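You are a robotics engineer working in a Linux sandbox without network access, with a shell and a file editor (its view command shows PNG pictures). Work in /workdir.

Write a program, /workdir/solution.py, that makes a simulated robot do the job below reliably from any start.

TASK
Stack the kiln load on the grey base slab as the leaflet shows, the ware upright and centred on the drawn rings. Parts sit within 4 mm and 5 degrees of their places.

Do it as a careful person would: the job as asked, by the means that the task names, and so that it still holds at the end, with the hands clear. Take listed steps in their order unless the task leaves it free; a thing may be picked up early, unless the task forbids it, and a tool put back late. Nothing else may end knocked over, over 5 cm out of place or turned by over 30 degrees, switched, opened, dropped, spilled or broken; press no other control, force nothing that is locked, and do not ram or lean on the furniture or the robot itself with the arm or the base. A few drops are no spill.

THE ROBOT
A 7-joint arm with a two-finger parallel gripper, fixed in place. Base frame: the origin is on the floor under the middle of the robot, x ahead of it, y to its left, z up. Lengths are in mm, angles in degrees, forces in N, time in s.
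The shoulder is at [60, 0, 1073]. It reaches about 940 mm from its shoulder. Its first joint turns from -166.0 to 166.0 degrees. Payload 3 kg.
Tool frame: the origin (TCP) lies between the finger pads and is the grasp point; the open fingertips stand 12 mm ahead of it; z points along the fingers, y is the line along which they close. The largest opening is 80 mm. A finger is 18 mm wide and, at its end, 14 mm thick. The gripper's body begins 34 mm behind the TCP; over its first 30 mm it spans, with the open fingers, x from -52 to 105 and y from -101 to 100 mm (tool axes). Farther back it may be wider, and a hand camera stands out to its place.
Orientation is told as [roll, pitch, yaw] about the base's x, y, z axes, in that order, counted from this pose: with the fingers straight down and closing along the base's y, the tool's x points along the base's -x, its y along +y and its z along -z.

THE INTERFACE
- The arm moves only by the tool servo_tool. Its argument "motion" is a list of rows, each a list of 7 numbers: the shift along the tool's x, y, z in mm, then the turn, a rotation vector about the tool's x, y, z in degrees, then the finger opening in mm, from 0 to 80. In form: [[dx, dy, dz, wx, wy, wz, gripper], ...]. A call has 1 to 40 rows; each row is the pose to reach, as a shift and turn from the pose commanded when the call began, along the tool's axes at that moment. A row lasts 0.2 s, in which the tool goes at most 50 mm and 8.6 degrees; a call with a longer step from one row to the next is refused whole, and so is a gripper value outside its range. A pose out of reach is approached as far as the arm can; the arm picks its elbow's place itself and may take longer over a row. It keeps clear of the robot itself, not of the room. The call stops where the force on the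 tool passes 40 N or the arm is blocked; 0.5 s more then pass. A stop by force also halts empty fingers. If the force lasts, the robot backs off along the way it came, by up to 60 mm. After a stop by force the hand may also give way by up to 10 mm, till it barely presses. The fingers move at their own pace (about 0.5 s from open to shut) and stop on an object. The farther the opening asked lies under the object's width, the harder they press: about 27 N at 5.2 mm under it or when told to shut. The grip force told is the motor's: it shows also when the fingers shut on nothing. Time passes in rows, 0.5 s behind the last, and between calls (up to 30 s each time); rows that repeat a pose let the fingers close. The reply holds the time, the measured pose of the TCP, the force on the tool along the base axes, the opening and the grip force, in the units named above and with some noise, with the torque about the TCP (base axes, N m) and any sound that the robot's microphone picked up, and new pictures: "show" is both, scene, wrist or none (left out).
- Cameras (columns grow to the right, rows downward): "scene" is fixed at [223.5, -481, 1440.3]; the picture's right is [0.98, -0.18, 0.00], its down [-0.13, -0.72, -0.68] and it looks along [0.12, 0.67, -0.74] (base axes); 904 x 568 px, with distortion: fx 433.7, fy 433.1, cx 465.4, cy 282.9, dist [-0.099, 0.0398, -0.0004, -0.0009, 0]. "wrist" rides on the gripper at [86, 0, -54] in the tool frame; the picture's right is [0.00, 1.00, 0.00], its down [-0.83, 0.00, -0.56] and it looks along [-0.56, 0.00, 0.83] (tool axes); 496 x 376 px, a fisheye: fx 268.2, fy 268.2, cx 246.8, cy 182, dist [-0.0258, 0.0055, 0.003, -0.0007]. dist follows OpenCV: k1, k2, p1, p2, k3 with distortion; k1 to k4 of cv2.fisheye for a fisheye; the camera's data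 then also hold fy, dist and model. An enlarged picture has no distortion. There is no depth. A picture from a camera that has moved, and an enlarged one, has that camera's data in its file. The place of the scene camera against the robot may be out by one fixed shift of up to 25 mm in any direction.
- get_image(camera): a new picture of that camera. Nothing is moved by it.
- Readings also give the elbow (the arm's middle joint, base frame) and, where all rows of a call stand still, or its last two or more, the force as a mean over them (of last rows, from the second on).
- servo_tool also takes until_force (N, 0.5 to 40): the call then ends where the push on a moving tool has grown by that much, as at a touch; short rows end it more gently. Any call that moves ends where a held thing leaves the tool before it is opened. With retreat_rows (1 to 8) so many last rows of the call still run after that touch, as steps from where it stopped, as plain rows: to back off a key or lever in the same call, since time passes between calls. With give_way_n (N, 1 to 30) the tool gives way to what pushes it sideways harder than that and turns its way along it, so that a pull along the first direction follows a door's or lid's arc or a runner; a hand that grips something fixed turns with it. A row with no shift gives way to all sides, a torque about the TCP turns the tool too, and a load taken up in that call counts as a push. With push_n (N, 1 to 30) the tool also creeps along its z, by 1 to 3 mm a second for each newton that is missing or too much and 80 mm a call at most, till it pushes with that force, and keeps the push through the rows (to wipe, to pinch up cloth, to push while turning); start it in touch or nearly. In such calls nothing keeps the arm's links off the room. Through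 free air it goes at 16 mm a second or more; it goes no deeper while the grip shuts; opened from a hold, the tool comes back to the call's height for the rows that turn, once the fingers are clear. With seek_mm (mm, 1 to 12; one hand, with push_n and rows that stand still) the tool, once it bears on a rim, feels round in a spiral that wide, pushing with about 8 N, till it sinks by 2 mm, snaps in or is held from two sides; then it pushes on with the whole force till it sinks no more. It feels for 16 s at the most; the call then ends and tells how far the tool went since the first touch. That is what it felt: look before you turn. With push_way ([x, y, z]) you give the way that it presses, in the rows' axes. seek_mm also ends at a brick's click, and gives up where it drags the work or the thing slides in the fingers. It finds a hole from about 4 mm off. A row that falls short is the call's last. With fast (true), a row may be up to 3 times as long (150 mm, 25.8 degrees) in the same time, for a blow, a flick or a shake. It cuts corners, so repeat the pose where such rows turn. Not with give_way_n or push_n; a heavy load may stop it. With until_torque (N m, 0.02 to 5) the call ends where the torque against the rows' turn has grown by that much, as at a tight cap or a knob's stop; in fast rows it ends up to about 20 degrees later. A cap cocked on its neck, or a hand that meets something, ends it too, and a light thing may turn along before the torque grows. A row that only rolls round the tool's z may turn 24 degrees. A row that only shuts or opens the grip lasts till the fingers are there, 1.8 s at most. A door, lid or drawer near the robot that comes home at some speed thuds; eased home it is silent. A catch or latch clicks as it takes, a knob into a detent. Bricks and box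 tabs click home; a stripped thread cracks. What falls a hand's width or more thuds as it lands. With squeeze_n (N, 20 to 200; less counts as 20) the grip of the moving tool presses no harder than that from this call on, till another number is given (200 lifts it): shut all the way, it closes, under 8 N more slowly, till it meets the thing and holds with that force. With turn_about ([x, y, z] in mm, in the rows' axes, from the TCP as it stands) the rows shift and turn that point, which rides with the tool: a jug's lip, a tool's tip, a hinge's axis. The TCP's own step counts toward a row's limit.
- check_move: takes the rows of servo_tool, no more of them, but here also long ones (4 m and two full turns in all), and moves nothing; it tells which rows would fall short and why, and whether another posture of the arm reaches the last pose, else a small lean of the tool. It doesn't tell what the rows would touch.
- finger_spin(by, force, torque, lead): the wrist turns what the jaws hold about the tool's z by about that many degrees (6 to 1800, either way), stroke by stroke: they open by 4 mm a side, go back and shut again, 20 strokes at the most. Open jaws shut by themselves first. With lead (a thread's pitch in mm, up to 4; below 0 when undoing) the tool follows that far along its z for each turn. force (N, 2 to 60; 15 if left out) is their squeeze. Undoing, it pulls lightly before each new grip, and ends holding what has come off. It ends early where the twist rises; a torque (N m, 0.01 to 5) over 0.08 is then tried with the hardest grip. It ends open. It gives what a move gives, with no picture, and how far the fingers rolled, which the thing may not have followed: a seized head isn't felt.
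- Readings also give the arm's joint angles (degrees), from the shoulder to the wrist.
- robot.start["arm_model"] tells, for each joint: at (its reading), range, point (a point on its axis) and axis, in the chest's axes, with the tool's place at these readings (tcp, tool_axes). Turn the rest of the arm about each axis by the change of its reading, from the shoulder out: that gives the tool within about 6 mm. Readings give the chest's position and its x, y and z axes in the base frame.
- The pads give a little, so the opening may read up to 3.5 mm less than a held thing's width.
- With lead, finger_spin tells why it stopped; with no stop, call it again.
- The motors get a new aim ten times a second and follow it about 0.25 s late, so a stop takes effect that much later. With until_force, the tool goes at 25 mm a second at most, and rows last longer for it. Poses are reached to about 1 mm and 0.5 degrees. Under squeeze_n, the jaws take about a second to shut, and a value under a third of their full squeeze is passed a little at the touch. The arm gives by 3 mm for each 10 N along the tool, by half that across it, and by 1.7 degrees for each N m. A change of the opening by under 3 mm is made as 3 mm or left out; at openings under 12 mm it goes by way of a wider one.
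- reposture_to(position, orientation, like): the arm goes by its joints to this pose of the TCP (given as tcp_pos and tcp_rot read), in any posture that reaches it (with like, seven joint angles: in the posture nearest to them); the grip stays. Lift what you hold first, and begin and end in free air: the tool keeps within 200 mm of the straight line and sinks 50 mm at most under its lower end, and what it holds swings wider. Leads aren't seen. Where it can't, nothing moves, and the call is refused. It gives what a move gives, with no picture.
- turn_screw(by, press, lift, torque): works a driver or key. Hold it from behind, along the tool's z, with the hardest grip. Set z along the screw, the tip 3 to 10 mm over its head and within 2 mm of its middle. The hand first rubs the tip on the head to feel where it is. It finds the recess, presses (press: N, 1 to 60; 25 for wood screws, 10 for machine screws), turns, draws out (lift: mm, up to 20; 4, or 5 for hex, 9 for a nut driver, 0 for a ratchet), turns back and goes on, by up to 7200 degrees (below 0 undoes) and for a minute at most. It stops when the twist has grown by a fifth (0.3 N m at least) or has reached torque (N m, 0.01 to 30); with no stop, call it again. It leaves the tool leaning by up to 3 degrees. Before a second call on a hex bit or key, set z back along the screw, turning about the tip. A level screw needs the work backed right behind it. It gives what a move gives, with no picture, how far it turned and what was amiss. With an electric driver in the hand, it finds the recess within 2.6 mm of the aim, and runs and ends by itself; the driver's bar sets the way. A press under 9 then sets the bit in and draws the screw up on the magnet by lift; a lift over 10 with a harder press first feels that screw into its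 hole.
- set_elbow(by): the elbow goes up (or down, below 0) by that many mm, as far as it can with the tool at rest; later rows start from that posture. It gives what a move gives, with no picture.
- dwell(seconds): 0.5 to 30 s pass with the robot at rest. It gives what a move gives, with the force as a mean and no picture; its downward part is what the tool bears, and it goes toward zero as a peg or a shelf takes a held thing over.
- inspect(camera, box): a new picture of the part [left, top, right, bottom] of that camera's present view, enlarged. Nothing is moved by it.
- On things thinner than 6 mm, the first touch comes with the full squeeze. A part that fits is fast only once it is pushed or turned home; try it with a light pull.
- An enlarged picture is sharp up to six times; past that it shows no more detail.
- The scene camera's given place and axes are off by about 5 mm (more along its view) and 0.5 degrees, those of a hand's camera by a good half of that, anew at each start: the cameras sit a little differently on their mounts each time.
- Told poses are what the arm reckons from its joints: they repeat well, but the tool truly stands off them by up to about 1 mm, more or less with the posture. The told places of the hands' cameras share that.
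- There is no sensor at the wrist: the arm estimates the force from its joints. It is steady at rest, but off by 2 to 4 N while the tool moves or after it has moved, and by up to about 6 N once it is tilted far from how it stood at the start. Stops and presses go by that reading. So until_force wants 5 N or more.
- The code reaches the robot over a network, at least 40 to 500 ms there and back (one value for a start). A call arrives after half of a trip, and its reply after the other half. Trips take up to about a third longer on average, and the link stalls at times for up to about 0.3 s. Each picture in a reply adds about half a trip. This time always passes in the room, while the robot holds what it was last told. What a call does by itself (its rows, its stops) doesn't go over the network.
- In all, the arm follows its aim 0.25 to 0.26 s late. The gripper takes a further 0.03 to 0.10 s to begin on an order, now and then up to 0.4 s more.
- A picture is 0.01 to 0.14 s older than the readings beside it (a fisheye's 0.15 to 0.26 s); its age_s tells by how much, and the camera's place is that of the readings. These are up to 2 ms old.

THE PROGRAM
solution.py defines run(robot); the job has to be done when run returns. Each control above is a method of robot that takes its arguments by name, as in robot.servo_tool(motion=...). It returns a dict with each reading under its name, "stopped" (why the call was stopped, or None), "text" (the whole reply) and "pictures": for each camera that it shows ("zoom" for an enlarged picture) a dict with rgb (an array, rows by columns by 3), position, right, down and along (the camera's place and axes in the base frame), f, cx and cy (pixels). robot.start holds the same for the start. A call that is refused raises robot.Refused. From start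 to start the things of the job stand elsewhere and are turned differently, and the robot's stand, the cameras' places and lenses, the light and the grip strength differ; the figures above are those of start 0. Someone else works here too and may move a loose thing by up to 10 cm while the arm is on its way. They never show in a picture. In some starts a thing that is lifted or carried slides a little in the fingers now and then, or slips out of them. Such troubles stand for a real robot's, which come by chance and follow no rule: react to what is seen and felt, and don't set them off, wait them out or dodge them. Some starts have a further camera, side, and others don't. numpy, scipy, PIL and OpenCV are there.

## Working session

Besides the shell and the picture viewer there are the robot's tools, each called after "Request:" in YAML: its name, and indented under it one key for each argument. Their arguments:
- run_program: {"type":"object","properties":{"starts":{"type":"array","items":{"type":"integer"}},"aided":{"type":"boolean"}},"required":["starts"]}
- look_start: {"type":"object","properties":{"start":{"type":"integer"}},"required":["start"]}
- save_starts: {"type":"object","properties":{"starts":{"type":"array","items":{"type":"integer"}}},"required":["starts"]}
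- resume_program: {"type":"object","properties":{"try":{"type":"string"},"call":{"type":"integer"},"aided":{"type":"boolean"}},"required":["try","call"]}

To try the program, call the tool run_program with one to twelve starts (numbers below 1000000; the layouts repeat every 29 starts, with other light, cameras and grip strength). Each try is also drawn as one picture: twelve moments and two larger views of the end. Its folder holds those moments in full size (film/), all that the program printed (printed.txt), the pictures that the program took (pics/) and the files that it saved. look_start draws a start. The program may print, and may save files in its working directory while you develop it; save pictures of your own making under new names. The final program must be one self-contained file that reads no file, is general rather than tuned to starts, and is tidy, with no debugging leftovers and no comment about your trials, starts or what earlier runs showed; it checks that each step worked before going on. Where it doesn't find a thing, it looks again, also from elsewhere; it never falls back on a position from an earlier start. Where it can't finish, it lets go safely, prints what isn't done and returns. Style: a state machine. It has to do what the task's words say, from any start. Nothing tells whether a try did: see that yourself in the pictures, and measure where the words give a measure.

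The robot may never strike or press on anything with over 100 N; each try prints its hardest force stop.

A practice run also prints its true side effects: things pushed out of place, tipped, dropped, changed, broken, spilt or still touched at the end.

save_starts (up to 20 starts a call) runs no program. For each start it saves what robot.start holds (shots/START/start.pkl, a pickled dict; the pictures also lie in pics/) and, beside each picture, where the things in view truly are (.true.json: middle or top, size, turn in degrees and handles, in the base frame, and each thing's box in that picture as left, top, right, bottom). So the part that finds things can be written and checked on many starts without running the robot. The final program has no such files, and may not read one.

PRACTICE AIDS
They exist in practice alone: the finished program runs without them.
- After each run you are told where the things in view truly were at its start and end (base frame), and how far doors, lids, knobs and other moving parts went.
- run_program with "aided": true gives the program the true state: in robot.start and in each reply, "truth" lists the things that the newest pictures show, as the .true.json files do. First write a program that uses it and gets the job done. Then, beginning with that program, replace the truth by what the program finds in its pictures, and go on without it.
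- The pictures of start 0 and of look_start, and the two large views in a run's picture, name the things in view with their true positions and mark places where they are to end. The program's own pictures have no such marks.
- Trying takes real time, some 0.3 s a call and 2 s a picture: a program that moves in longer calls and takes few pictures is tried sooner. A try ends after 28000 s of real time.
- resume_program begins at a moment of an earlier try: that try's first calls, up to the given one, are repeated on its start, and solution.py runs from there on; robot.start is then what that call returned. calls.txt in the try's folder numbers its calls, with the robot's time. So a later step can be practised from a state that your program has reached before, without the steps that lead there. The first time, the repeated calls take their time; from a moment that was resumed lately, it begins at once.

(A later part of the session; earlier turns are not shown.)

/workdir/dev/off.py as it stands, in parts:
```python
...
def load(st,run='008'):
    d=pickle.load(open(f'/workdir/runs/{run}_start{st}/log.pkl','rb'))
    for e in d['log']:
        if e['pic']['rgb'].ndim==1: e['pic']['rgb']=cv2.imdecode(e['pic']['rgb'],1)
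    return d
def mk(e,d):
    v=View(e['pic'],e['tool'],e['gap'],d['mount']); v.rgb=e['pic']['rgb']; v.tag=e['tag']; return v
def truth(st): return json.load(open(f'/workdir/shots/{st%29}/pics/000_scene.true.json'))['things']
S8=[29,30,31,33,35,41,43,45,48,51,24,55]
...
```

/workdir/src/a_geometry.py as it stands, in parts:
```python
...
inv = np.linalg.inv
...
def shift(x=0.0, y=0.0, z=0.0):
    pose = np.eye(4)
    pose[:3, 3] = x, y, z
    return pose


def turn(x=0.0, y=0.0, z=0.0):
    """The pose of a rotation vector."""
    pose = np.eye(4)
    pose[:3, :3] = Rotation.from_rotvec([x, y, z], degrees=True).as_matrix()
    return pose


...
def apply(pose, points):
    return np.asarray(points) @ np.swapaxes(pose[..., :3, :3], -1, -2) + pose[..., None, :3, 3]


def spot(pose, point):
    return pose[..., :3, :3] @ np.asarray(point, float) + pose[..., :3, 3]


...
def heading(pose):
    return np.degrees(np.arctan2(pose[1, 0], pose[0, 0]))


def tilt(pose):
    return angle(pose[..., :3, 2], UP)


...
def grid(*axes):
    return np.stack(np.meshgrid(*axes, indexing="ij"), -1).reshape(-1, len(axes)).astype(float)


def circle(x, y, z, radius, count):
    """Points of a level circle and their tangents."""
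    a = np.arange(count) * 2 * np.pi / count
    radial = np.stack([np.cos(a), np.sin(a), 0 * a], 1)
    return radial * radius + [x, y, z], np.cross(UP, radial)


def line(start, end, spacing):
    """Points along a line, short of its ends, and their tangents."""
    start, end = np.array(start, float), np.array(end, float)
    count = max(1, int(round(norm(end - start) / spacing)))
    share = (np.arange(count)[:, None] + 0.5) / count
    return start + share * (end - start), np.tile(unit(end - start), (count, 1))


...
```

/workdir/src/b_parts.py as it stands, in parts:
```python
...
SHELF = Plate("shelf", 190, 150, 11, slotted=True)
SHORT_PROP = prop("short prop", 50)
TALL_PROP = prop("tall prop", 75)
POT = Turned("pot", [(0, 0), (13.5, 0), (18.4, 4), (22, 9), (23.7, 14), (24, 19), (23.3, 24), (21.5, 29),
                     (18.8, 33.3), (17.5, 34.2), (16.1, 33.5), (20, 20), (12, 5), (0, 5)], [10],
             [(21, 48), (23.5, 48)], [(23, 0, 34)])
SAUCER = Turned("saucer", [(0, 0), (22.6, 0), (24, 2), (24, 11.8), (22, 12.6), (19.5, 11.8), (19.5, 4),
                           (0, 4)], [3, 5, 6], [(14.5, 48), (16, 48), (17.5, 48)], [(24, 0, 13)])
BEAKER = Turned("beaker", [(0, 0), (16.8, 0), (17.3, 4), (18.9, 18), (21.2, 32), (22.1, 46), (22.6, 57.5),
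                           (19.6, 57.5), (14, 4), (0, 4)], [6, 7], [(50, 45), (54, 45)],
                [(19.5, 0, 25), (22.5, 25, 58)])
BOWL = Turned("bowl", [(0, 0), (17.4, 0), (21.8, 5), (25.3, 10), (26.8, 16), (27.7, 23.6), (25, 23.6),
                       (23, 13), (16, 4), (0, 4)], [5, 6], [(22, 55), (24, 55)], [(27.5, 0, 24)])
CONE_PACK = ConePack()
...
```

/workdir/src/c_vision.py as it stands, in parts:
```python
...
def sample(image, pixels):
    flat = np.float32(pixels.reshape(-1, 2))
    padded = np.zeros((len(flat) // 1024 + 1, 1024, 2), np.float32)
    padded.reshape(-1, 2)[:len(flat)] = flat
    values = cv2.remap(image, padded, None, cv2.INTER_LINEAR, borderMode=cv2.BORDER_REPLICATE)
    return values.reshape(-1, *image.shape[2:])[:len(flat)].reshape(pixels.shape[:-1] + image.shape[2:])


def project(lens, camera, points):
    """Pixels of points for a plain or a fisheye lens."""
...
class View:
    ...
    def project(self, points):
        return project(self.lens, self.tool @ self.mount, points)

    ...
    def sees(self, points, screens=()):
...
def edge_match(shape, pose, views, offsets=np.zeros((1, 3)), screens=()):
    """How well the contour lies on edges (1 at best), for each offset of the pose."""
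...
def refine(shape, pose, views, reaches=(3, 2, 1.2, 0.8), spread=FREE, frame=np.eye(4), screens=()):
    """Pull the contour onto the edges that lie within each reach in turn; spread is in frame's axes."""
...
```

```bash
cd /workdir && cat src/e_arm.py src/f_room.py dev/collect.py dev/off.py
```

```text
# ---------------------------------------------------------------- the arm

SHOULDER = np.array([60.0, 0.0, 1073.0])
UPPER_ARM, FOREARM, WRIST_OFFSET, HAND_LENGTH = 326.6, 392.8, 88.0, 207.0
LONGEST_STRETCH = 716.0
FINGERS_DOWN = turn(y=180)
SOFT_GRIP, FULL_GRIP = 20, 200


class Trouble(Exception):
    """A step did not go as planned."""


def posture(tools):
    """For tool poses with the elbow up: the wrist's distance from the shoulder, and joints 5 to 7."""
    x, y, z = (tools[..., :3, k] for k in range(3))
    hub = tools[..., :3, 3] - HAND_LENGTH * z - SHOULDER
    fore = hub
    for _ in range(6):
        offset = unit(fore - (fore * z).sum(-1, keepdims=True) * z)
        wrist = hub - WRIST_OFFSET * offset
        stretch = norm(wrist, axis=-1)
        bend = np.arccos(np.clip((stretch ** 2 + FOREARM ** 2 - UPPER_ARM ** 2) / (2 * stretch * FOREARM), -1, 1))
        rise = (np.arcsin(wrist[..., 2] / stretch) - bend - np.radians(12.1))[..., None]
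        level = unit(wrist * [1, 1, 0])
        fore = np.cos(rise) * level + np.sin(rise) * UP
    roll = angle(np.cross(fore, z), np.cross(UP, level))
    twist = np.degrees(np.arctan2((offset * y).sum(-1), -(offset * x).sum(-1)))
    return stretch, roll, angle(fore, z), wrap(twist + 45) - 45


def strain(tools):
    """A cost of awkward postures, infinite for poses out of reach."""
    stretch, roll, bend, twist = posture(tools)
    cost = (np.maximum(stretch - 690, 0) / 8 + np.maximum(38 - bend, 0) / 8 + np.maximum(roll - 50, 0) / 20
            + np.maximum(np.abs(twist + 45) - 125, 0) / 15)
    possible = (stretch < LONGEST_STRETCH) & (stretch > 250) & (np.abs(twist + 45) < 155) & (roll < 115) & (bend > 14)
    return np.where(possible, cost, np.inf)


def bearing(point):
    return np.degrees(np.arctan2(point[1] - SHOULDER[1], point[0] - SHOULDER[0]))


def straight(start, end, step=45.0, turn_step=8.0):
    """Poses along a straight line after its start; the hand turns the way that its last joint allows."""
    leans, twists = [], []
    for pose in (start, end):
        leans.append(swing(-UP, pose[:3, 2]))
        neutral = bearing(pose[:3, 3]) - posture(pose)[3]
        twists.append(neutral + wrap(heading(turn(*-leans[-1]) @ pose @ FINGERS_DOWN) - neutral))
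    way, lean, twist = end[:3, 3] - start[:3, 3], leans[1] - leans[0], twists[1] - twists[0]
    count = int(max(norm(way) / step, (np.hypot(norm(lean), twist) * 1.05) / turn_step)) + 1
    return [shift(*(start[:3, 3] + share * way)) @ turn(*(leans[0] + share * lean))
            @ turn(z=twists[0] + share * twist) @ FINGERS_DOWN for share in np.arange(1, count + 1) / count]


def within_reach(pose):
    """The pose, drawn toward the shoulder as far as the arm needs."""
    for _ in range(3):
        excess = posture(pose)[0] - LONGEST_STRETCH
        if excess > 0:
            pose = shift(*unit((SHOULDER - pose[:3, 3]) * [1, 1, 0]) * (excess + 0.2)) @ pose
    return pose


class Arm:
    """The robot's controls in terms of poses in the base frame."""

    def __init__(self, robot):
        self.robot = robot
        self.lens = robot.start["pictures"]["wrist"]
        self.mount = CAMERA_MOUNT
        self.opening = 80.0
        self.note(robot.start)
        self.aim = self.pose

    def note(self, reply):
        self.reply = reply
        self.gap = reply["finger_gap"]
        self.pose = shift(*reply["tcp_pos"])
        self.pose[:3, :3] = Rotation.from_euler("xyz", reply["tcp_rot"], degrees=True).as_matrix()
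        self.pose = self.pose @ FINGERS_DOWN

    def rows(self, poses):
        steps = inv(self.aim) @ np.array(poses)
        return np.c_[steps[:, :3, 3], turn_vector(steps), np.full(len(steps), self.opening)].tolist()

    def follow(self, poses, **options):
        """Go through the poses. Tells why the arm stopped short, or None."""
        rows = []
        for a, b in zip([self.aim] + poses, poses):
            rows += straight(a, b, 49, 8.55)
        while rows:
            turned = np.maximum.accumulate(norm(turn_vector(inv(self.aim) @ np.array(rows[:40])), axis=1))
            count = int((turned < 170).sum())
            self.note(self.robot.servo_tool(motion=self.rows(rows[:count]), **options))
            self.aim, rows = rows[count - 1], rows[count:]
            error = inv(self.aim) @ self.pose
            if self.reply["stopped"] or norm(error[:3, 3]) > 8 or "out of reach" in self.reply["text"]:
                self.aim = self.pose
                return self.reply["stopped"] or "out of reach"
        return None

    def go(self, poses, **options):
        """Go through the poses and come to rest at the last."""
        why = self.follow(poses + poses[-1:], **options)
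        if why:
            raise Trouble(f"the arm stopped short ({why})")

    def set_fingers(self, opening, **options):
        self.opening = float(np.clip(opening, 0, 80))
        return self.follow([self.aim] * 2, **options)

    def can_reach(self, poses):
        route = [pose for a, b in zip([self.aim] + poses, poses) for pose in straight(a, b, 200, 40)]
        return "every row is in reach" in self.robot.check_move(motion=self.rows(route))["text"]

    def raise_elbow(self):
        """Undo the sideways drift of the elbow; the tool stays where it is."""
        joints = self.reply["joint angles"]
        if abs(joints[2]) > 35:
            self.note(self.robot.set_elbow(by=200))
            self.aim = self.pose

    def view(self, picture):
        return View(picture, self.pose, self.gap, self.mount)

    def wide_view(self):
        return self.view(self.robot.get_image(camera="wrist")["pictures"]["wrist"])

    def close_view(self, points, margin):
        """An enlarged picture round the points."""
        camera = self.pose @ self.mount
        size = np.array(self.lens["rgb"].shape[1::-1])
        pixels = project(self.lens, camera, np.atleast_2d(points))
        low, high = pixels.min(0), pixels.max(0)
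        half = (high - low).max() / 2 + margin * self.lens["f"] / norm(np.atleast_2d(points).mean(0) - camera[:3, 3])
        half = np.clip(half, 42, size[1] / 2 - 1)
        middle = np.clip((low + high) / 2, half, size - half)
        box = [round(value) for value in (*(middle - half), *(middle + half))]
        return self.view(self.robot.inspect(camera="wrist", box=box)["pictures"]["zoom"])


# ---------------------------------------------------------------- clearance

# Heights against the top of the slab; the slab's frame is also that of the bench.
BOARD_TOP, BENCH_TOP = -22.0, -34.0
BOARD = Block([-420, -220, BENCH_TOP], [420, 110, BOARD_TOP])
BENCH = Block([-1000, -270, BENCH_TOP - 40], [420, 500, BENCH_TOP])
LEAFLET_ZONE = Block([-340, 0, 0], [300, 200, 350], shift(0, 125, BENCH_TOP) @ turn(x=-19))
AISLE_ZONE = Block([-900, -800, -300], [-150, -380, 220])
UNSEEN_ZONE = Block([-500, -270, BENCH_TOP], [450, 130, BOARD_TOP + 100])


class Room:
    """What the hand has to keep clear of."""

    def __init__(self, slab):
        self.slab = slab
        self.things = []
        self.surveyed = False

    def floors(self):
        """The fixed surfaces that things can stand on."""
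        return [block.at(self.slab) for block in (BOARD, BENCH, *SLAB.blocks)]

    def obstacles(self, without=()):
        """Large obstacles as blocks, small ones as points."""
        zones = (LEAFLET_ZONE, AISLE_ZONE) if self.surveyed else (LEAFLET_ZONE, AISLE_ZONE, UNSEEN_ZONE)
        blocks = self.floors() + [zone.at(self.slab) for zone in zones]
        points = [apply(self.slab, np.vstack([circle(x, y, PEG_HEIGHT, 6, 6)[0] for x, y in PEGS.values()]))]
        for thing in self.things:
            if thing not in without and thing.shape is SHELF:
                blocks += thing.blocks
            elif thing not in without:
                points.append(apply(thing.pose, thing.shape.skin))
        return blocks, np.vstack(points)

    def screens(self, without=()):
        """The blocks that can hide something from the camera."""
        return ([block for thing in self.things if thing not in without for block in thing.blocks]
                + [Block(-block.half + 1, block.half - 1, block.pose) for block in self.floors()])

    def clearance(self, tools, blocks, skin, without=()):
        """For each tool pose, how near a body that rides on the tool comes to an obstacle."""
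        walls, points = self.obstacles(without)
        size = norm(skin, axis=1).max() + 40
        gaps = np.full(len(tools), 40.0)
        for first in range(0, len(tools), 60):
            batch, gap = tools[first:first + 60], gaps[first:first + 60]
            moved = apply(batch, skin)
            for wall in walls:
                if wall.distance(batch[:, :3, 3]).min() < size:
                    np.minimum(gap, wall.distance(moved).min(1), out=gap)
            low, high = moved.min((0, 1)) - 40, moved.max((0, 1)) + 40
            near = apply(inv(batch), points[((points > low) & (points < high)).all(1)])
            for block in blocks:
                np.minimum(gap, block.distance(near).min(1, initial=40), out=gap)
        return gaps

    def hand_clearance(self, tools, opening, without=()):
        blocks = fingers(opening) + HAND_BODY + HAND_REST
        return self.clearance(tools, blocks, np.vstack([block.edges(20) for block in blocks]), without)

    def load_clearance(self, tools, thing, grip, without=()):
        blocks = [block.at(grip) for block in thing.shape.blocks]
        return self.clearance(tools, blocks, apply(grip, thing.shape.skin), (thing, *without))

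    def route(self, start, end, opening, thing=None, grip=None):
        """The lowest way from one tool pose to another that keeps well clear of everything."""
        def gaps(tools):
            gap = self.hand_clearance(tools, opening, (thing,))
            return np.minimum(gap, self.load_clearance(tools, thing, grip)) if thing else gap

        needed = np.minimum(gaps(np.array([start, end])) - 2, 22)
        for height in (-np.inf, *(min(start[2, 3], end[2, 3]) + np.arange(20, 360, 20))):
            corners = [start] + [shift(z=max(height - pose[2, 3], 0)) @ pose for pose in (start, end)] + [end]
            legs = [[within_reach(pose) for pose in straight(a, b, 15, 5)] for a, b in zip(corners, corners[1:])]
            across = np.array(legs[1])
            travel = norm(across[:, None, :3, 3] - np.array([start, end])[:, :3, 3], axis=2)
            if (gaps(across) >= np.minimum((needed + 0.3 * travel).min(1), 22)).all():
                return [within_reach(pose) for a, b in zip(corners, corners[1:]) if not np.allclose(a, b)
                        for pose in straight(a, b)][:-1] + [end]
        raise Trouble("no clear way")

    def viewpoints(self, target, distance, opening, yaw=0.0, lean=10.0):
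        """Tool poses that have the target in the middle of the picture, the nearest to the wish first."""
        options = grid(np.arange(-180, 180, 15), np.arange(-10, 41, 10), distance + np.array([0, 40, 80]))
        tools = np.array([shift(*target) @ turn(z=heading(self.slab) + 90 + a) @ turn(y=b) @ FINGERS_DOWN
                          @ shift(*-spot(CAMERA_MOUNT, UP * far)) for a, b, far in options])
        cost = (strain(tools) + np.abs(wrap(options[:, 0] - yaw)) / 20 + np.abs(options[:, 1] - lean) / 12
                + (options[:, 2] - distance) / 40)
        tools = tools[np.argsort(cost)[:np.isfinite(cost).sum()]]
        for first in range(0, len(tools), 20):
            batch = tools[first:first + 20]
            yield from batch[self.hand_clearance(batch, opening) > 20]

import pickle,time
LOG=[]
_view=Arm.view
def view(self,picture):
    v=_view(self,picture); LOG.append(dict(tag=TAG[0],pic=picture,tool=self.pose,gap=self.gap,q=self.reply['joint angles'])); return v
Arm.view=view; TAG=['']
def run(robot):
    arm=Arm(robot); out={}
    try:
        TAG[0]='search'; slab=None
        for b in sorted((15,40,65,-10),key=lambda b:abs(b-bearing(arm.pose[:3,3]))+(50 if b<0 else 0)):
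            tool=shift(*SHOULDER)@turn(z=b)@shift(460,0,20)@FINGERS_DOWN
            way=straight(arm.aim,tool)
            arm.go(way)
            v=arm.close_view(spot(tool@CAMERA_MOUNT,UP*430),230)
            t=time.time(); pl=find_plates(v,np.arange(720,811,10)); print(b,[(s.name,p[:3,3].round(1),round(heading(p),1)) for s,p in pl],round(time.time()-t,1))
            pl=[p for s,p in pl if s is SLAB]
            if pl: slab=pl[0]; break
        room=Room(slab); views=[]; TAG[0]='cal'
        for yaw,lean,d in ((-60,10,260),(60,20,240),(150,20,240),(0,0,270)):
            tool=next(room.viewpoints(slab[:3,3],d,80,yaw,lean))
            arm.go(room.route(arm.aim,tool,80)); arm.raise_elbow()
            views.append(arm.close_view(apply(slab,SLAB.points),10))
        room.slab,arm.mount=calibrate(views,slab)
        d=inv(CAMERA_MOUNT)@arm.mount
        print('slab',room.slab[:3,3].round(1),round(heading(room.slab),2),'mount',d[:3,3].round(1),turn_vector(d).round(2))
        out.update(slab=room.slab,mount=arm.mount); TAG[0]='survey'
        for u in (-340,-170,0,170,340):
            T=spot(room.slab,[u,-70,-10]); tool=next(room.viewpoints(T,330,80,0,10))
            arm.go(room.route(arm.aim,tool,80)); arm.raise_elbow()
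            arm.wide_view(); arm.close_view(T,185)
        print('j3',[e['q'][2] for e in LOG][::2])
    finally:
        pickle.dump(dict(log=LOG,**out),open('log.pkl','wb'))
import glob,pickle,json,time,sys,os
for f in sorted(glob.glob('/workdir/src/*.py')): exec(compile(open(f).read(),f,'exec'))
np.set_printoptions(suppress=True,linewidth=170)
def load(st,run='008'):
    d=pickle.load(open(f'/workdir/runs/{run}_start{st}/log.pkl','rb'))
    for e in d['log']:
        if e['pic']['rgb'].ndim==1: e['pic']['rgb']=cv2.imdecode(e['pic']['rgb'],1)
    return d
def mk(e,d):
    v=View(e['pic'],e['tool'],e['gap'],d['mount']); v.rgb=e['pic']['rgb']; v.tag=e['tag']; return v
def truth(st): return json.load(open(f'/workdir/shots/{st%29}/pics/000_scene.true.json'))['things']
S8=[29,30,31,33,35,41,43,45,48,51,24,55]
def overlay(v,items,gain=None):
    im=v.rgb[:,:,::-1].astype(float); im=np.clip(im*(gain if gain is not None else 120/im.mean()),0,255).astype(np.uint8).copy()
    for shape,pose,*col in items:
        for u in v.trace(shape,pose)[1]: cv2.circle(im,(int(u[0]*16),int(u[1]*16)),10,col[0] if col else (0,0,255),-1,16,4)
    return im
```

```bash
cd /workdir && cat > dev/sv.py <<'EOF'
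exec(open('/workdir/dev/off.py').read())
st=int(sys.argv[1]); d=load(st)
es=[e for e in d['log'] if e['tag']=='survey']
print([ (e['pic']['rgb'].shape, round(e['pic']['f'])) for e in es])
ims=[e['pic']['rgb'][:,:,::-1] for e in es[1::2]]
w=[np.pad(e['pic']['rgb'][:,:,::-1],((60,60),(0,0),(0,0))) for e in es[0::2]]
im=np.vstack([np.hstack(ims[:3]),np.hstack(ims[3:]+[w[2]])])
cv2.imwrite('dev/a.jpg',im)
EOF
python3 dev/sv.py 33; python3 -c "
import json
for t in json.load(open('/workdir/shots/4/pics/000_scene.true.json'))['things']: print(t)"; ls runs; ls runs/008_start33
```

```text
[((376, 496, 3), 268), ((496, 496, 3), 340), ((376, 496, 3), 268), ((496, 496, 3), 339), ((376, 496, 3), 268), ((496, 496, 3), 339), ((376, 496, 3), 268), ((496, 496, 3), 339), ((376, 496, 3), 268), ((496, 496, 3), 338)]
{'name': 'short kiln prop', 'centre': [-7.0, 711.0, 777.0], 'size': [25.0, 25.0, 70.0], 'yaw': -21.0, 'tilt': 0, 'foot_top_z': [742.0, 812.0], 'box': [616, 458, 653, 485]}
{'name': 'short kiln prop', 'centre': [26.0, 647.0, 777.0], 'size': [25.0, 25.0, 70.0], 'yaw': 103.0, 'tilt': 0, 'foot_top_z': [742.0, 812.0], 'box': [591, 413, 622, 433]}
{'name': 'short kiln prop', 'centre': [59.0, 575.0, 777.0], 'size': [25.0, 25.0, 70.0], 'yaw': 62.0, 'tilt': 0, 'foot_top_z': [742.0, 812.0], 'box': [567, 362, 594, 382]}
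{'name': 'slotted kiln shelf', 'centre': [145.0, 774.0, 763.0], 'size': [190.0, 150.0, 11.0], 'yaw': -45.0, 'tilt': 0, 'foot_top_z': [758.0, 769.0], 'box': [437, 423, 620, 571]}
{'name': 'tall kiln prop', 'centre': [223.0, 424.0, 789.0], 'size': [25.0, 25.0, 95.0], 'yaw': 16.0, 'tilt': 0, 'foot_top_z': [742.0, 837.0], 'box': [469, 258, 485, 291]}
{'name': 'tall kiln prop', 'centre': [453.0, 170.0, 789.0], 'size': [25.0, 25.0, 95.0], 'yaw': 47.0, 'tilt': 0, 'foot_top_z': [742.0, 837.0], 'box': [354, 134, 377, 175]}
{'name': 'tall kiln prop', 'centre': [438.0, 338.0, 789.0], 'size': [25.0, 25.0, 95.0], 'yaw': -141.0, 'tilt': 0, 'foot_top_z': [742.0, 837.0], 'box': [345, 207, 371, 245]}
{'name': 'slotted kiln shelf', 'centre': [590.0, 329.0, 763.0], 'size': [190.0, 150.0, 11.0], 'yaw': -45.0, 'tilt': 0, 'foot_top_z': [758.0, 769.0], 'box': [226, 174, 346, 287]}
{'name': 'unfired pinch pot', 'centre': [-70.0, 627.0, 752.0], 'size': [47.0, 48.0, 35.0], 'yaw': 163.0, 'tilt': 32, 'foot_top_z': [720.0, 784.0], 'box': [644, 393, 679, 427]}
{'name': 'unfired pinch pot', 'centre': [115.0, 558.0, 760.0], 'size': [48.0, 48.0, 35.0], 'yaw': -137.0, 'tilt': 0, 'foot_top_z': [742.0, 777.0], 'box': [527, 346, 558, 377]}
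{'name': 'unfired pinch pot', 'centre': [267.0, 694.0, 759.0], 'size': [48.0, 48.0, 35.0], 'yaw': -4.0, 'tilt': 0, 'foot_top_z': [742.0, 777.0], 'box': [423, 434, 458, 469]}
{'name': 'drip saucer', 'centre': [281.0, 305.0, 748.0], 'size': [48.0, 48.0, 13.0], 'yaw': -143.0, 'tilt': 0, 'foot_top_z': [742.0, 755.0], 'box': [434, 213, 460, 237]}
{'name': 'unfired beaker', 'centre': [483.0, 104.0, 771.0], 'size': [45.0, 44.0, 58.0], 'yaw': -79.0, 'tilt': 0, 'foot_top_z': [742.0, 800.0], 'box': [344, 118, 371, 150]}
{'name': 'drip saucer', 'centre': [201.0, 364.0, 745.0], 'size': [48.0, 48.0, 13.0], 'yaw': -136.0, 'tilt': 23, 'foot_top_z': [729.0, 760.0], 'box': [476, 243, 502, 267]}
{'name': 'unfired beaker', 'centre': [359.0, 342.0, 771.0], 'size': [45.0, 44.0, 58.0], 'yaw': -33.0, 'tilt': 0, 'foot_top_z': [742.0, 800.0], 'box': [387, 214, 415, 250]}
{'name': 'cone pack', 'centre': [316.0, 241.0, 761.0], 'size': [42.0, 42.0, 50.0], 'yaw': -41.0, 'tilt': 28, 'foot_top_z': [729.0, 794.0], 'box': [418, 177, 440, 209]}
003_start0
004_start23
005_start23
006_start23
007_start23
008_start24
008_start29
008_start30
008_start31
008_start33
008_start35
008_start41
008_start43
008_start45
008_start48
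008_start51
008_start55
calls.txt
film
film.png
log.pkl
pics
printed.txt
solution.py
```

View /workdir/dev/a.jpg

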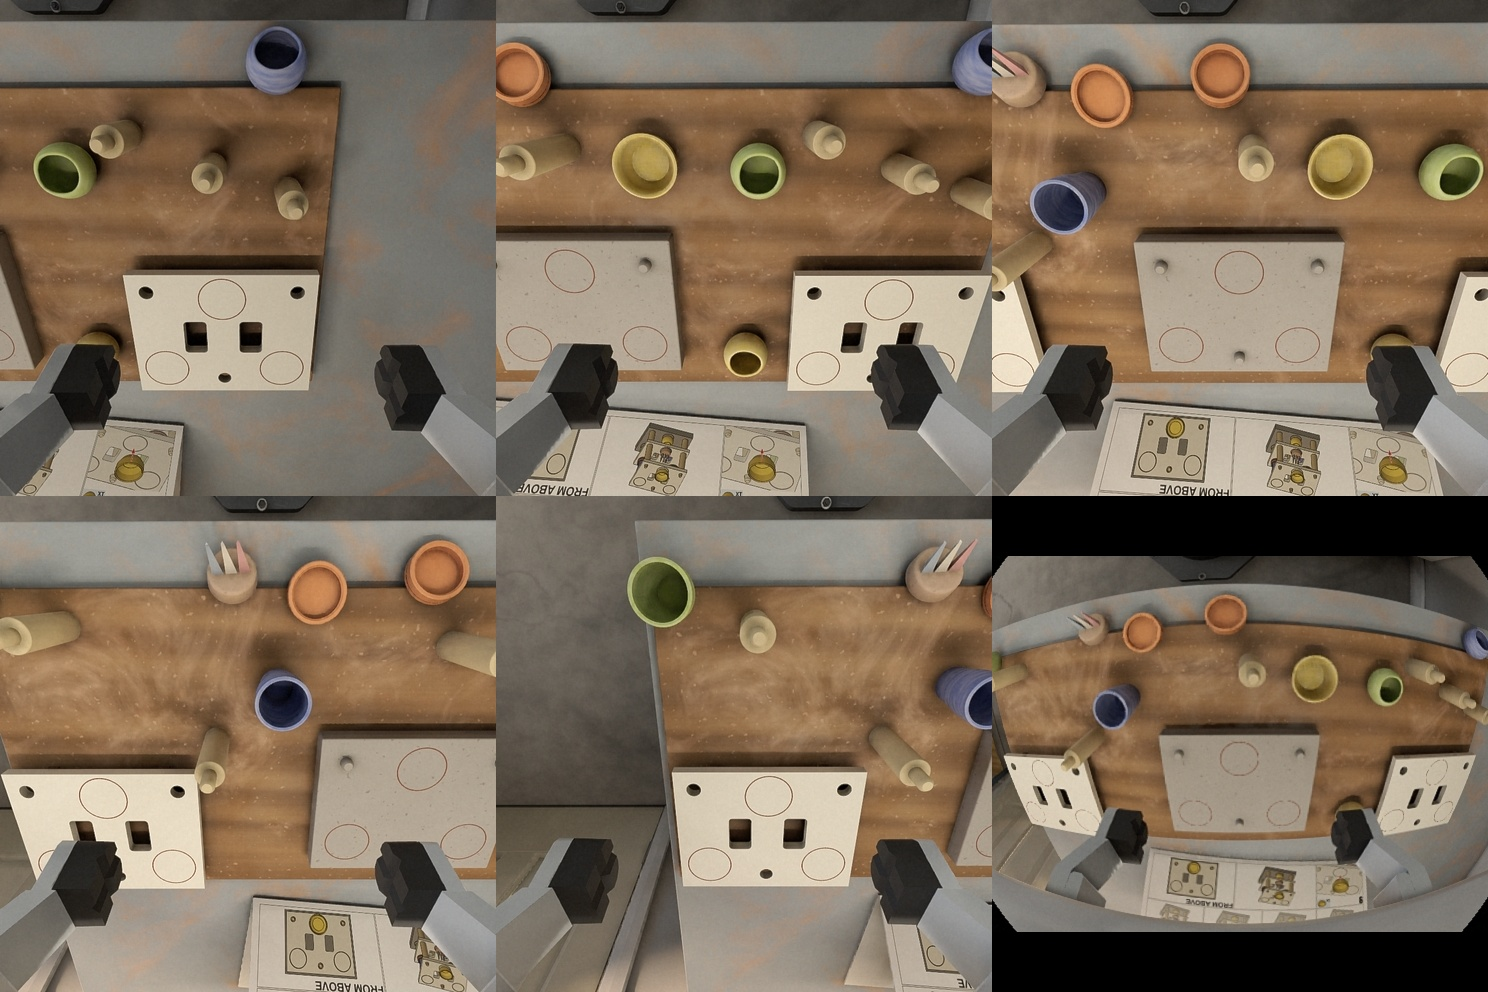

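View /workdir/start0/pics/000_scene.png

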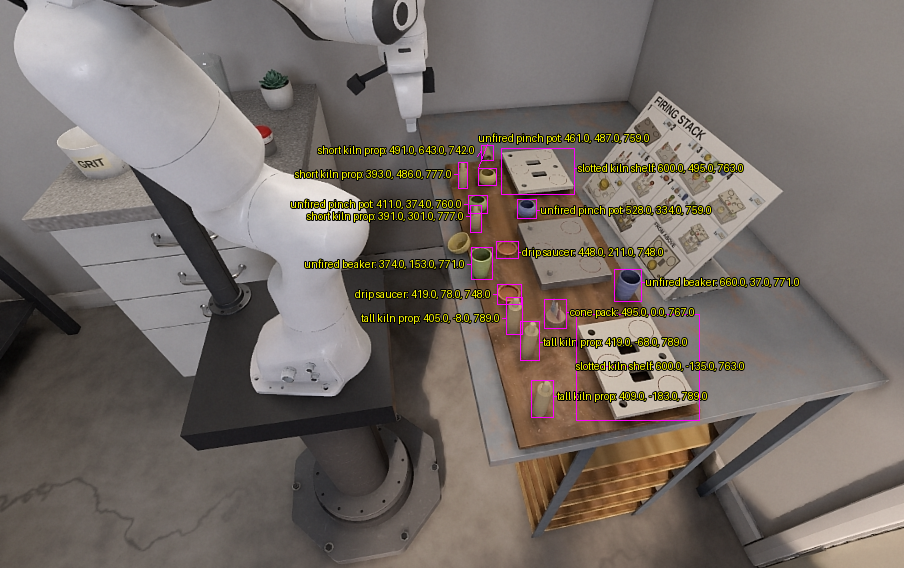

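```bash
cd /workdir && cat > dev/gt.py <<'EOF'
exec(open('/workdir/dev/off.py').read())
SH={'short kiln prop':SHORT_PROP,'tall kiln prop':TALL_PROP,'unfired pinch pot':POT,'drip saucer':SAUCER,'unfired beaker':BEAKER,'cone pack':CONE_PACK,'unfired salt dish':BOWL,'slotted kiln shelf':SHELF}
out={}
for st in S8:
    d=load(st); views=[mk(e,d) for e in d['log'] if e['tag']=='survey' and 'model' not in e['pic'] or e['tag']=='survey' and e['pic'].get('model')!='fisheye']
    slab=d['slab']; dz=slab[2,3]-764; res=[]
    for t in truth(st):
        sh=SH.get(t['name'])
        if sh is None: print('??',t['name']); continue
        c=np.array(t['centre'])+[0,0,dz]
        if sh is SHELF:
            p=shift(*c)@shift(z=5.5)@turn(z=heading(slab)); p=refine(sh,p,views,spread=(20,20,20,.1,.1,20)); res.append((sh.name,p,edge_match(sh,p,views)[0])); continue
        best=None
        for az in (np.arange(0,360,15) if t['tilt']>2 else [0]):
            R=turn(z=az)@turn(y=t['tilt'])@turn(z=-az)@turn(z=t['yaw'])
            p=shift(*c)@R@shift(*-sh.middle)
            s=edge_match(sh,p,views,grid(*[np.arange(-2,2.1,1)]*3)).max()
            if best is None or s>best[0]: best=(s,p)
        p=refine(sh,best[1],views); s=edge_match(sh,p,views)[0]
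        res.append((sh.name,p,s))
        e=spot(p,sh.middle)-c
        if st in (29,33): print(st,sh.name,t['tilt'],'err',e.round(1),'tilt',round(tilt(p),1),'score',round(best[0],2),round(s,2), spot(inv(slab),c).round())
    out[st]=res
    print(st,[ (n[:5],round(s,2)) for n,p,s in res])
pickle.dump(out,open('dev/gt.pkl','wb'))
EOF
time python3 dev/gt.py
```

```text
29 short prop 0 err [-0.1 -0.4  0.3] tilt 0.5 score 0.76 0.76 [-306. -177.   13.]
29 short prop 90 err [-1.3 -1.5  3.7] tilt 92.1 score 0.82 0.81 [-463.  -79.  -22.]
29 short prop 0 err [-0.  -0.3  0.1] tilt 0.2 score 0.72 0.72 [-121. -179.   13.]
29 tall prop 0 err [-0.4  0.2  1.3] tilt 0.2 score 0.78 0.78 [ 188. -164.   25.]
29 tall prop 0 err [-0.4  0.3  1.1] tilt 0.2 score 0.75 0.78 [ 248. -150.   25.]
29 tall prop 0 err [-0.7  0.6  1.9] tilt 0.2 score 0.82 0.82 [ 363. -160.   25.]
29 pot 0 err [-0.3 -0.7 -0.1] tilt 0.8 score 0.97 0.97 [-154.  -42.   -5.]
29 pot 0 err [-0.3 -0.4 -1.3] tilt 1.7 score 0.96 0.96 [-194. -159.   -4.]
29 pot 0 err [-0.3 -0.3 -0.1] tilt 2.2 score 0.94 0.94 [-307. -109.   -5.]
29 saucer 0 err [ 0.  -0.2  0.4] tilt 2.5 score 0.92 0.92 [ -31. -122.  -16.]
29 beaker 0 err [-0.1  0.2  0.8] tilt 0.3 score 0.95 0.96 [  27. -195.    7.]
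29 saucer 0 err [-0.3  0.1  0.7] tilt 1.6 score 0.9 0.89 [ 102. -150.  -16.]
29 beaker 0 err [-1.4 -0.5  2. ] tilt 1.3 score 0.9 0.89 [143.  91.   7.]
29 cone pack 0 err [-0.7 -0.1  0.5] tilt 0.4 score 0.64 0.64 [180. -74.   3.]
29 [('short', np.float64(0.76)), ('short', np.float64(0.81)), ('short', np.float64(0.72)), ('shelf', np.float64(0.82)), ('tall ', np.float64(0.78)), ('tall ', np.float64(0.78)), ('tall ', np.float64(0.82)), ('shelf', np.float64(0.8)), ('pot', np.float64(0.97)), ('pot', np.float64(0.96)), ('pot', np.float64(0.94)), ('sauce', np.float64(0.92)), ('beake', np.float64(0.96)), ('sauce', np.float64(0.89)), ('beake', np.float64(0.89)), ('cone ', np.float64(0.64))]
30 [('short', np.float64(0.79)), ('short', np.float64(0.87)), ('short', np.float64(0.83)), ('shelf', np.float64(0.83)), ('tall ', np.float64(0.83)), ('tall ', np.float64(0.83)), ('tall ', np.float64(0.84)), ('shelf', np.float64(0.83)), ('pot', np.float64(0.96)), ('pot', np.float64(0.94)), ('pot', np.float64(0.92)), ('sauce', np.float64(0.9)), ('beake', np.float64(0.97)), ('sauce', np.float64(0.92)), ('beake', np.float64(0.92)), ('cone ', np.float64(0.69))]
31 [('short', np.float64(0.83)), ('short', np.float64(0.7)), ('short', np.float64(0.77)), ('shelf', np.float64(0.84)), ('tall ', np.float64(0.75)), ('tall ', np.float64(0.82)), ('tall ', np.float64(0.75)), ('shelf', np.float64(0.83)), ('pot', np.float64(0.97)), ('pot', np.float64(0.97)), ('pot', np.float64(0.89)), ('sauce', np.float64(0.88)), ('beake', np.float64(0.93)), ('sauce', np.float64(0.91)), ('beake', np.float64(0.92)), ('cone ', np.float64(0.75))]
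33 short prop 0 err [-0.2  0.4  0.2] tilt 0.6 score 0.8 0.8 [-377. -123.   13.]
33 short prop 0 err [ 0.1 -0.1  0.4] tilt 0.3 score 0.75 0.76 [-308. -145.   13.]
33 short prop 0 err [-0.5 -0.1  0.2] tilt 0.3 score 0.77 0.8 [-234. -173.   13.]
33 tall prop 0 err [0.3 0.8 0.9] tilt 0.7 score 0.75 0.77 [ -11. -163.   25.]
33 tall prop 0 err [0.2 0.7 0.6] tilt 0.2 score 0.83 0.84 [ 331. -179.   25.]
33 tall prop 0 err [0.3 0.  1.1] tilt 0.4 score 0.79 0.79 [201. -71.  25.]
33 pot 32 err [-0.8  0.2 -0.1] tilt 32.1 score 0.93 0.95 [-362. -227.  -12.]
33 pot 0 err [ 0.2 -0.1 -1. ] tilt 2.0 score 0.94 0.95 [-183. -145.   -4.]
33 pot 0 err [ 0.1  0.1 -0.9] tilt 1.9 score 0.88 0.87 [-172.   59.   -5.]
33 saucer 0 err [ 0.1  0.8 -0.6] tilt 1.0 score 0.93 0.92 [ 114. -205.  -16.]
33 beaker 0 err [-0.2  0.3 -1.5] tilt 0.6 score 0.97 0.97 [ 399. -204.    7.]
33 saucer 23 err [ 0.3  0.8 -1.1] tilt 23.5 score 0.88 0.9 [  16. -221.  -19.]
33 beaker 0 err [-0.4 -0.2  0.1] tilt 0.3 score 0.97 0.97 [ 143. -124.    7.]
33 cone pack 28 err [-1.1 -0.1  1. ] tilt 28.4 score 0.75 0.74 [ 184. -226.   -3.]
33 [('short', np.float64(0.8)), ('short', np.float64(0.76)), ('short', np.float64(0.8)), ('shelf', np.float64(0.87)), ('tall ', np.float64(0.77)), ('tall ', np.float64(0.84)), ('tall ', np.float64(0.79)), ('shelf', np.float64(0.85)), ('pot', np.float64(0.95)), ('pot', np.float64(0.95)), ('pot', np.float64(0.87)), ('sauce', np.float64(0.92)), ('beake', np.float64(0.97)), ('sauce', np.float64(0.9)), ('beake', np.float64(0.97)), ('cone ', np.float64(0.74))]
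35 [('short', np.float64(0.8)), ('short', np.float64(0.77)), ('short', np.float64(0.78)), ('shelf', np.float64(0.85)), ('tall ', np.float64(0.81)), ('tall ', np.float64(0.81)), ('tall ', np.float64(0.78)), ('shelf', np.float64(0.86)), ('pot', np.float64(0.97)), ('pot', np.float64(0.97)), ('pot', np.float64(0.94)), ('sauce', np.float64(0.79)), ('beake', np.float64(0.96)), ('sauce', np.float64(0.89)), ('beake', np.float64(0.88)), ('cone ', np.float64(0.64))]
41 [('short', np.float64(0.77)), ('short', np.float64(0.78)), ('short', np.float64(0.81)), ('shelf', np.float64(0.8)), ('tall ', np.float64(0.8)), ('tall ', np.float64(0.79)), ('tall ', np.float64(0.77)), ('shelf', np.float64(0.81)), ('pot', np.float64(0.96)), ('pot', np.float64(0.94)), ('pot', np.float64(0.96)), ('sauce', np.float64(0.91)), ('beake', np.float64(0.96)), ('sauce', np.float64(0.9)), ('beake', np.float64(0.9)), ('cone ', np.float64(0.62))]
43 [('short', np.float64(0.78)), ('short', np.float64(0.77)), ('short', np.float64(0.71)), ('shelf', np.float64(0.84)), ('tall ', np.float64(0.68)), ('tall ', np.float64(0.81)), ('tall ', np.float64(0.8)), ('shelf', np.float64(0.85)), ('pot', np.float64(0.97)), ('pot', np.float64(0.96)), ('pot', np.float64(0.95)), ('sauce', np.float64(0.91)), ('beake', np.float64(0.96)), ('sauce', np.float64(0.93)), ('beake', np.float64(0.91)), ('cone ', np.float64(0.69))]
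45 [('short', np.float64(0.77)), ('short', np.float64(0.88)), ('short', np.float64(0.75)), ('shelf', np.float64(0.85)), ('tall ', np.float64(0.84)), ('tall ', np.float64(0.81)), ('tall ', np.float64(0.87)), ('shelf', np.float64(0.87)), ('pot', np.float64(0.97)), ('pot', np.float64(0.95)), ('pot', np.float64(0.88)), ('sauce', np.float64(0.92)), ('beake', np.float64(0.96)), ('sauce', np.float64(0.92)), ('beake', np.float64(0.93)), ('cone ', np.float64(0.66))]
48 [('short', np.float64(0.75)), ('short', np.float64(0.74)), ('short', np.float64(0.84)), ('shelf', np.float64(0.86)), ('tall ', np.float64(0.8)), ('tall ', np.float64(0.77)), ('tall ', np.float64(0.79)), ('shelf', np.float64(0.85)), ('pot', np.float64(0.92)), ('pot', np.float64(0.95)), ('pot', np.float64(0.84)), ('sauce', np.float64(0.88)), ('beake', np.float64(0.95)), ('sauce', np.float64(0.89)), ('beake', np.float64(0.84)), ('cone ', np.float64(0.6))]
51 [('short', np.float64(0.75)), ('short', np.float64(0.79)), ('short', np.float64(0.89)), ('shelf', np.float64(0.85)), ('tall ', np.float64(0.8)), ('tall ', np.float64(0.8)), ('tall ', np.float64(0.77)), ('shelf', np.float64(0.87)), ('pot', np.float64(0.95)), ('pot', np.float64(0.92)), ('pot', np.float64(0.84)), ('sauce', np.float64(0.89)), ('beake', np.float64(0.95)), ('sauce', np.float64(0.89)), ('beake', np.float64(0.97)), ('cone ', np.float64(0.75))]
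24 [('short', np.float64(0.78)), ('short', np.float64(0.79)), ('short', np.float64(0.79)), ('shelf', np.float64(0.84)), ('tall ', np.float64(0.77)), ('tall ', np.float64(0.79)), ('tall ', np.float64(0.8)), ('shelf', np.float64(0.84)), ('pot', np.float64(0.95)), ('pot', np.float64(0.96)), ('pot', np.float64(0.93)), ('sauce', np.float64(0.92)), ('beake', np.float64(0.91)), ('sauce', np.float64(0.9)), ('beake', np.float64(0.66)), ('cone ', np.float64(0.68))]
55 [('short', np.float64(0.83)), ('short', np.float64(0.78)), ('short', np.float64(0.73)), ('shelf', np.float64(0.85)), ('tall ', np.float64(0.81)), ('tall ', np.float64(0.75)), ('tall ', np.float64(0.67)), ('shelf', np.float64(0.85)), ('pot', np.float64(0.93)), ('pot', np.float64(0.95)), ('pot', np.float64(0.9)), ('sauce', np.float64(0.86)), ('beake', np.float64(0.96)), ('sauce', np.float64(0.91)), ('beake', np.float64(0.97)), ('cone ', np.float64(0.7))]
real	0m21.706s
user	0m21.496s
sys	0m0.392s
```

```bash
cd /workdir && cat > dev/col.py <<'EOF'
exec(open('/workdir/dev/off.py').read())
import matplotlib; matplotlib.use('Agg'); import matplotlib.pyplot as plt
EOF
python3 dev/col.py 2>&1 | tail -1
cat > dev/col.py <<'EOF'
exec(open('/workdir/dev/off.py').read())
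G=pickle.load(open('dev/gt.pkl','rb')); SHP={s.name:s for s in (SHORT_PROP,TALL_PROP,POT,SAUCER,BEAKER,CONE_PACK,SHELF,BOWL)}
W=700; im=np.full((W,2*W,3),255,np.uint8)
C={'short prop':(120,120,120),'tall prop':(120,120,120),'pot':(255,0,0),'beaker':(255,160,0),'saucer':(0,100,255),'cone pack':(255,0,255),'shelf':(0,200,200),'board':(20,60,100),'bench':(0,160,0)}
def dot(c,name,r=3):
    cv2.circle(im,(int(350+c[1]*350),int(450-c[2]*350)),r,C[name],-1)
    cv2.circle(im,(int(W+350+c[0]*250),int(450-c[2]*350)),r,C[name],-1)
for st in S8:
    d=load(st); views=[mk(e,d) for e in d['log'] if e['tag']=='survey' and e['pic'].get('model')!='fisheye']
    slab=d['slab']
    pts=apply(slab,grid(np.arange(-90,91,15),np.arange(-70,71,14),[0]))
    per=[np.median(sample(v.colours,v.project(pts[v.sees(pts)])),0) for v in views if v.sees(pts).sum()>20]
    white=np.median(per,0); print(st,np.round(per,2).tolist())
    for n,p,s in G[st]:
        pts=apply(p,SHP[n].core)
        for v in views:
            k=v.sees(pts)
            if k.mean()>.8: dot(np.median(sample(v.colours,v.project(pts[k])),0)-white,n,2)
    for name,pts in (('board',grid(np.arange(-400,401,40),[-200,-160,-120],[-22])),('bench',grid(np.arange(-500,401,40),[-255],[-34]))):
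        pts=apply(slab,pts)
        for v in views:
            for c in sample(v.colours,v.project(pts[v.sees(pts)])): dot(c-white,name,0)
for x in np.arange(-1,1.01,.5):
    cv2.line(im,(int(350+x*350),0),(int(350+x*350),W),(200,200,200)); cv2.line(im,(0,int(450-x*350)),(2*W,int(450-x*350)),(200,200,200)); cv2.line(im,(int(W+350+x*250),0),(int(W+350+x*250),W),(200,200,200))
cv2.imwrite('dev/a.png',im)
EOF
python3 dev/col.py
```

```text
ModuleNotFoundError: No module named 'matplotlib'
29 [[5.079999923706055, 0.05000000074505806, 0.10000000149011612], [5.119999885559082, 0.05000000074505806, 0.10000000149011612], [5.119999885559082, 0.05000000074505806, 0.10000000149011612]]
30 [[4.869999885559082, 0.07000000029802322, 0.10000000149011612], [4.929999828338623, 0.07000000029802322, 0.10999999940395355], [4.889999866485596, 0.07000000029802322, 0.10999999940395355]]
31 [[4.960000038146973, 0.05000000074505806, 0.10999999940395355], [4.909999847412109, 0.05000000074505806, 0.10999999940395355], [4.849999904632568, 0.05000000074505806, 0.10999999940395355]]
33 [[5.150000095367432, 0.07000000029802322, 0.14000000059604645], [5.159999847412109, 0.07000000029802322, 0.14000000059604645], [5.150000095367432, 0.07000000029802322, 0.14000000059604645]]
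35 [[5.059999942779541, -0.009999999776482582, 0.0], [5.090000152587891, -0.009999999776482582, 0.0], [5.090000152587891, -0.009999999776482582, 0.0]]
41 [[5.159999847412109, 0.05999999865889549, 0.10999999940395355], [5.099999904632568, 0.05999999865889549, 0.10999999940395355], [5.119999885559082, 0.05999999865889549, 0.10999999940395355]]
43 [[5.179999828338623, 0.05000000074505806, 0.07000000029802322], [5.159999847412109, 0.05000000074505806, 0.07000000029802322], [5.070000171661377, 0.05000000074505806, 0.07000000029802322]]
45 [[5.010000228881836, 0.05000000074505806, 0.10999999940395355], [5.099999904632568, 0.05000000074505806, 0.10999999940395355], [5.039999961853027, 0.05000000074505806, 0.10999999940395355]]
48 [[5.099999904632568, 0.07000000029802322, 0.11999999731779099], [5.110000133514404, 0.07000000029802322, 0.11999999731779099], [5.110000133514404, 0.07000000029802322, 0.11999999731779099]]
51 [[5.059999942779541, 0.019999999552965164, 0.019999999552965164], [5.110000133514404, 0.009999999776482582, 0.019999999552965164], [5.190000057220459, 0.019999999552965164, 0.019999999552965164]]
24 [[4.920000076293945, 0.009999999776482582, 0.05000000074505806], [5.079999923706055, 0.009999999776482582, 0.05999999865889549], [5.03000020980835, 0.009999999776482582, 0.05999999865889549]]
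55 [[5.28000020980835, 0.009999999776482582, 0.05000000074505806], [5.230000019073486, 0.009999999776482582, 0.05000000074505806], [5.239999771118164, 0.009999999776482582, 0.05000000074505806]]
```

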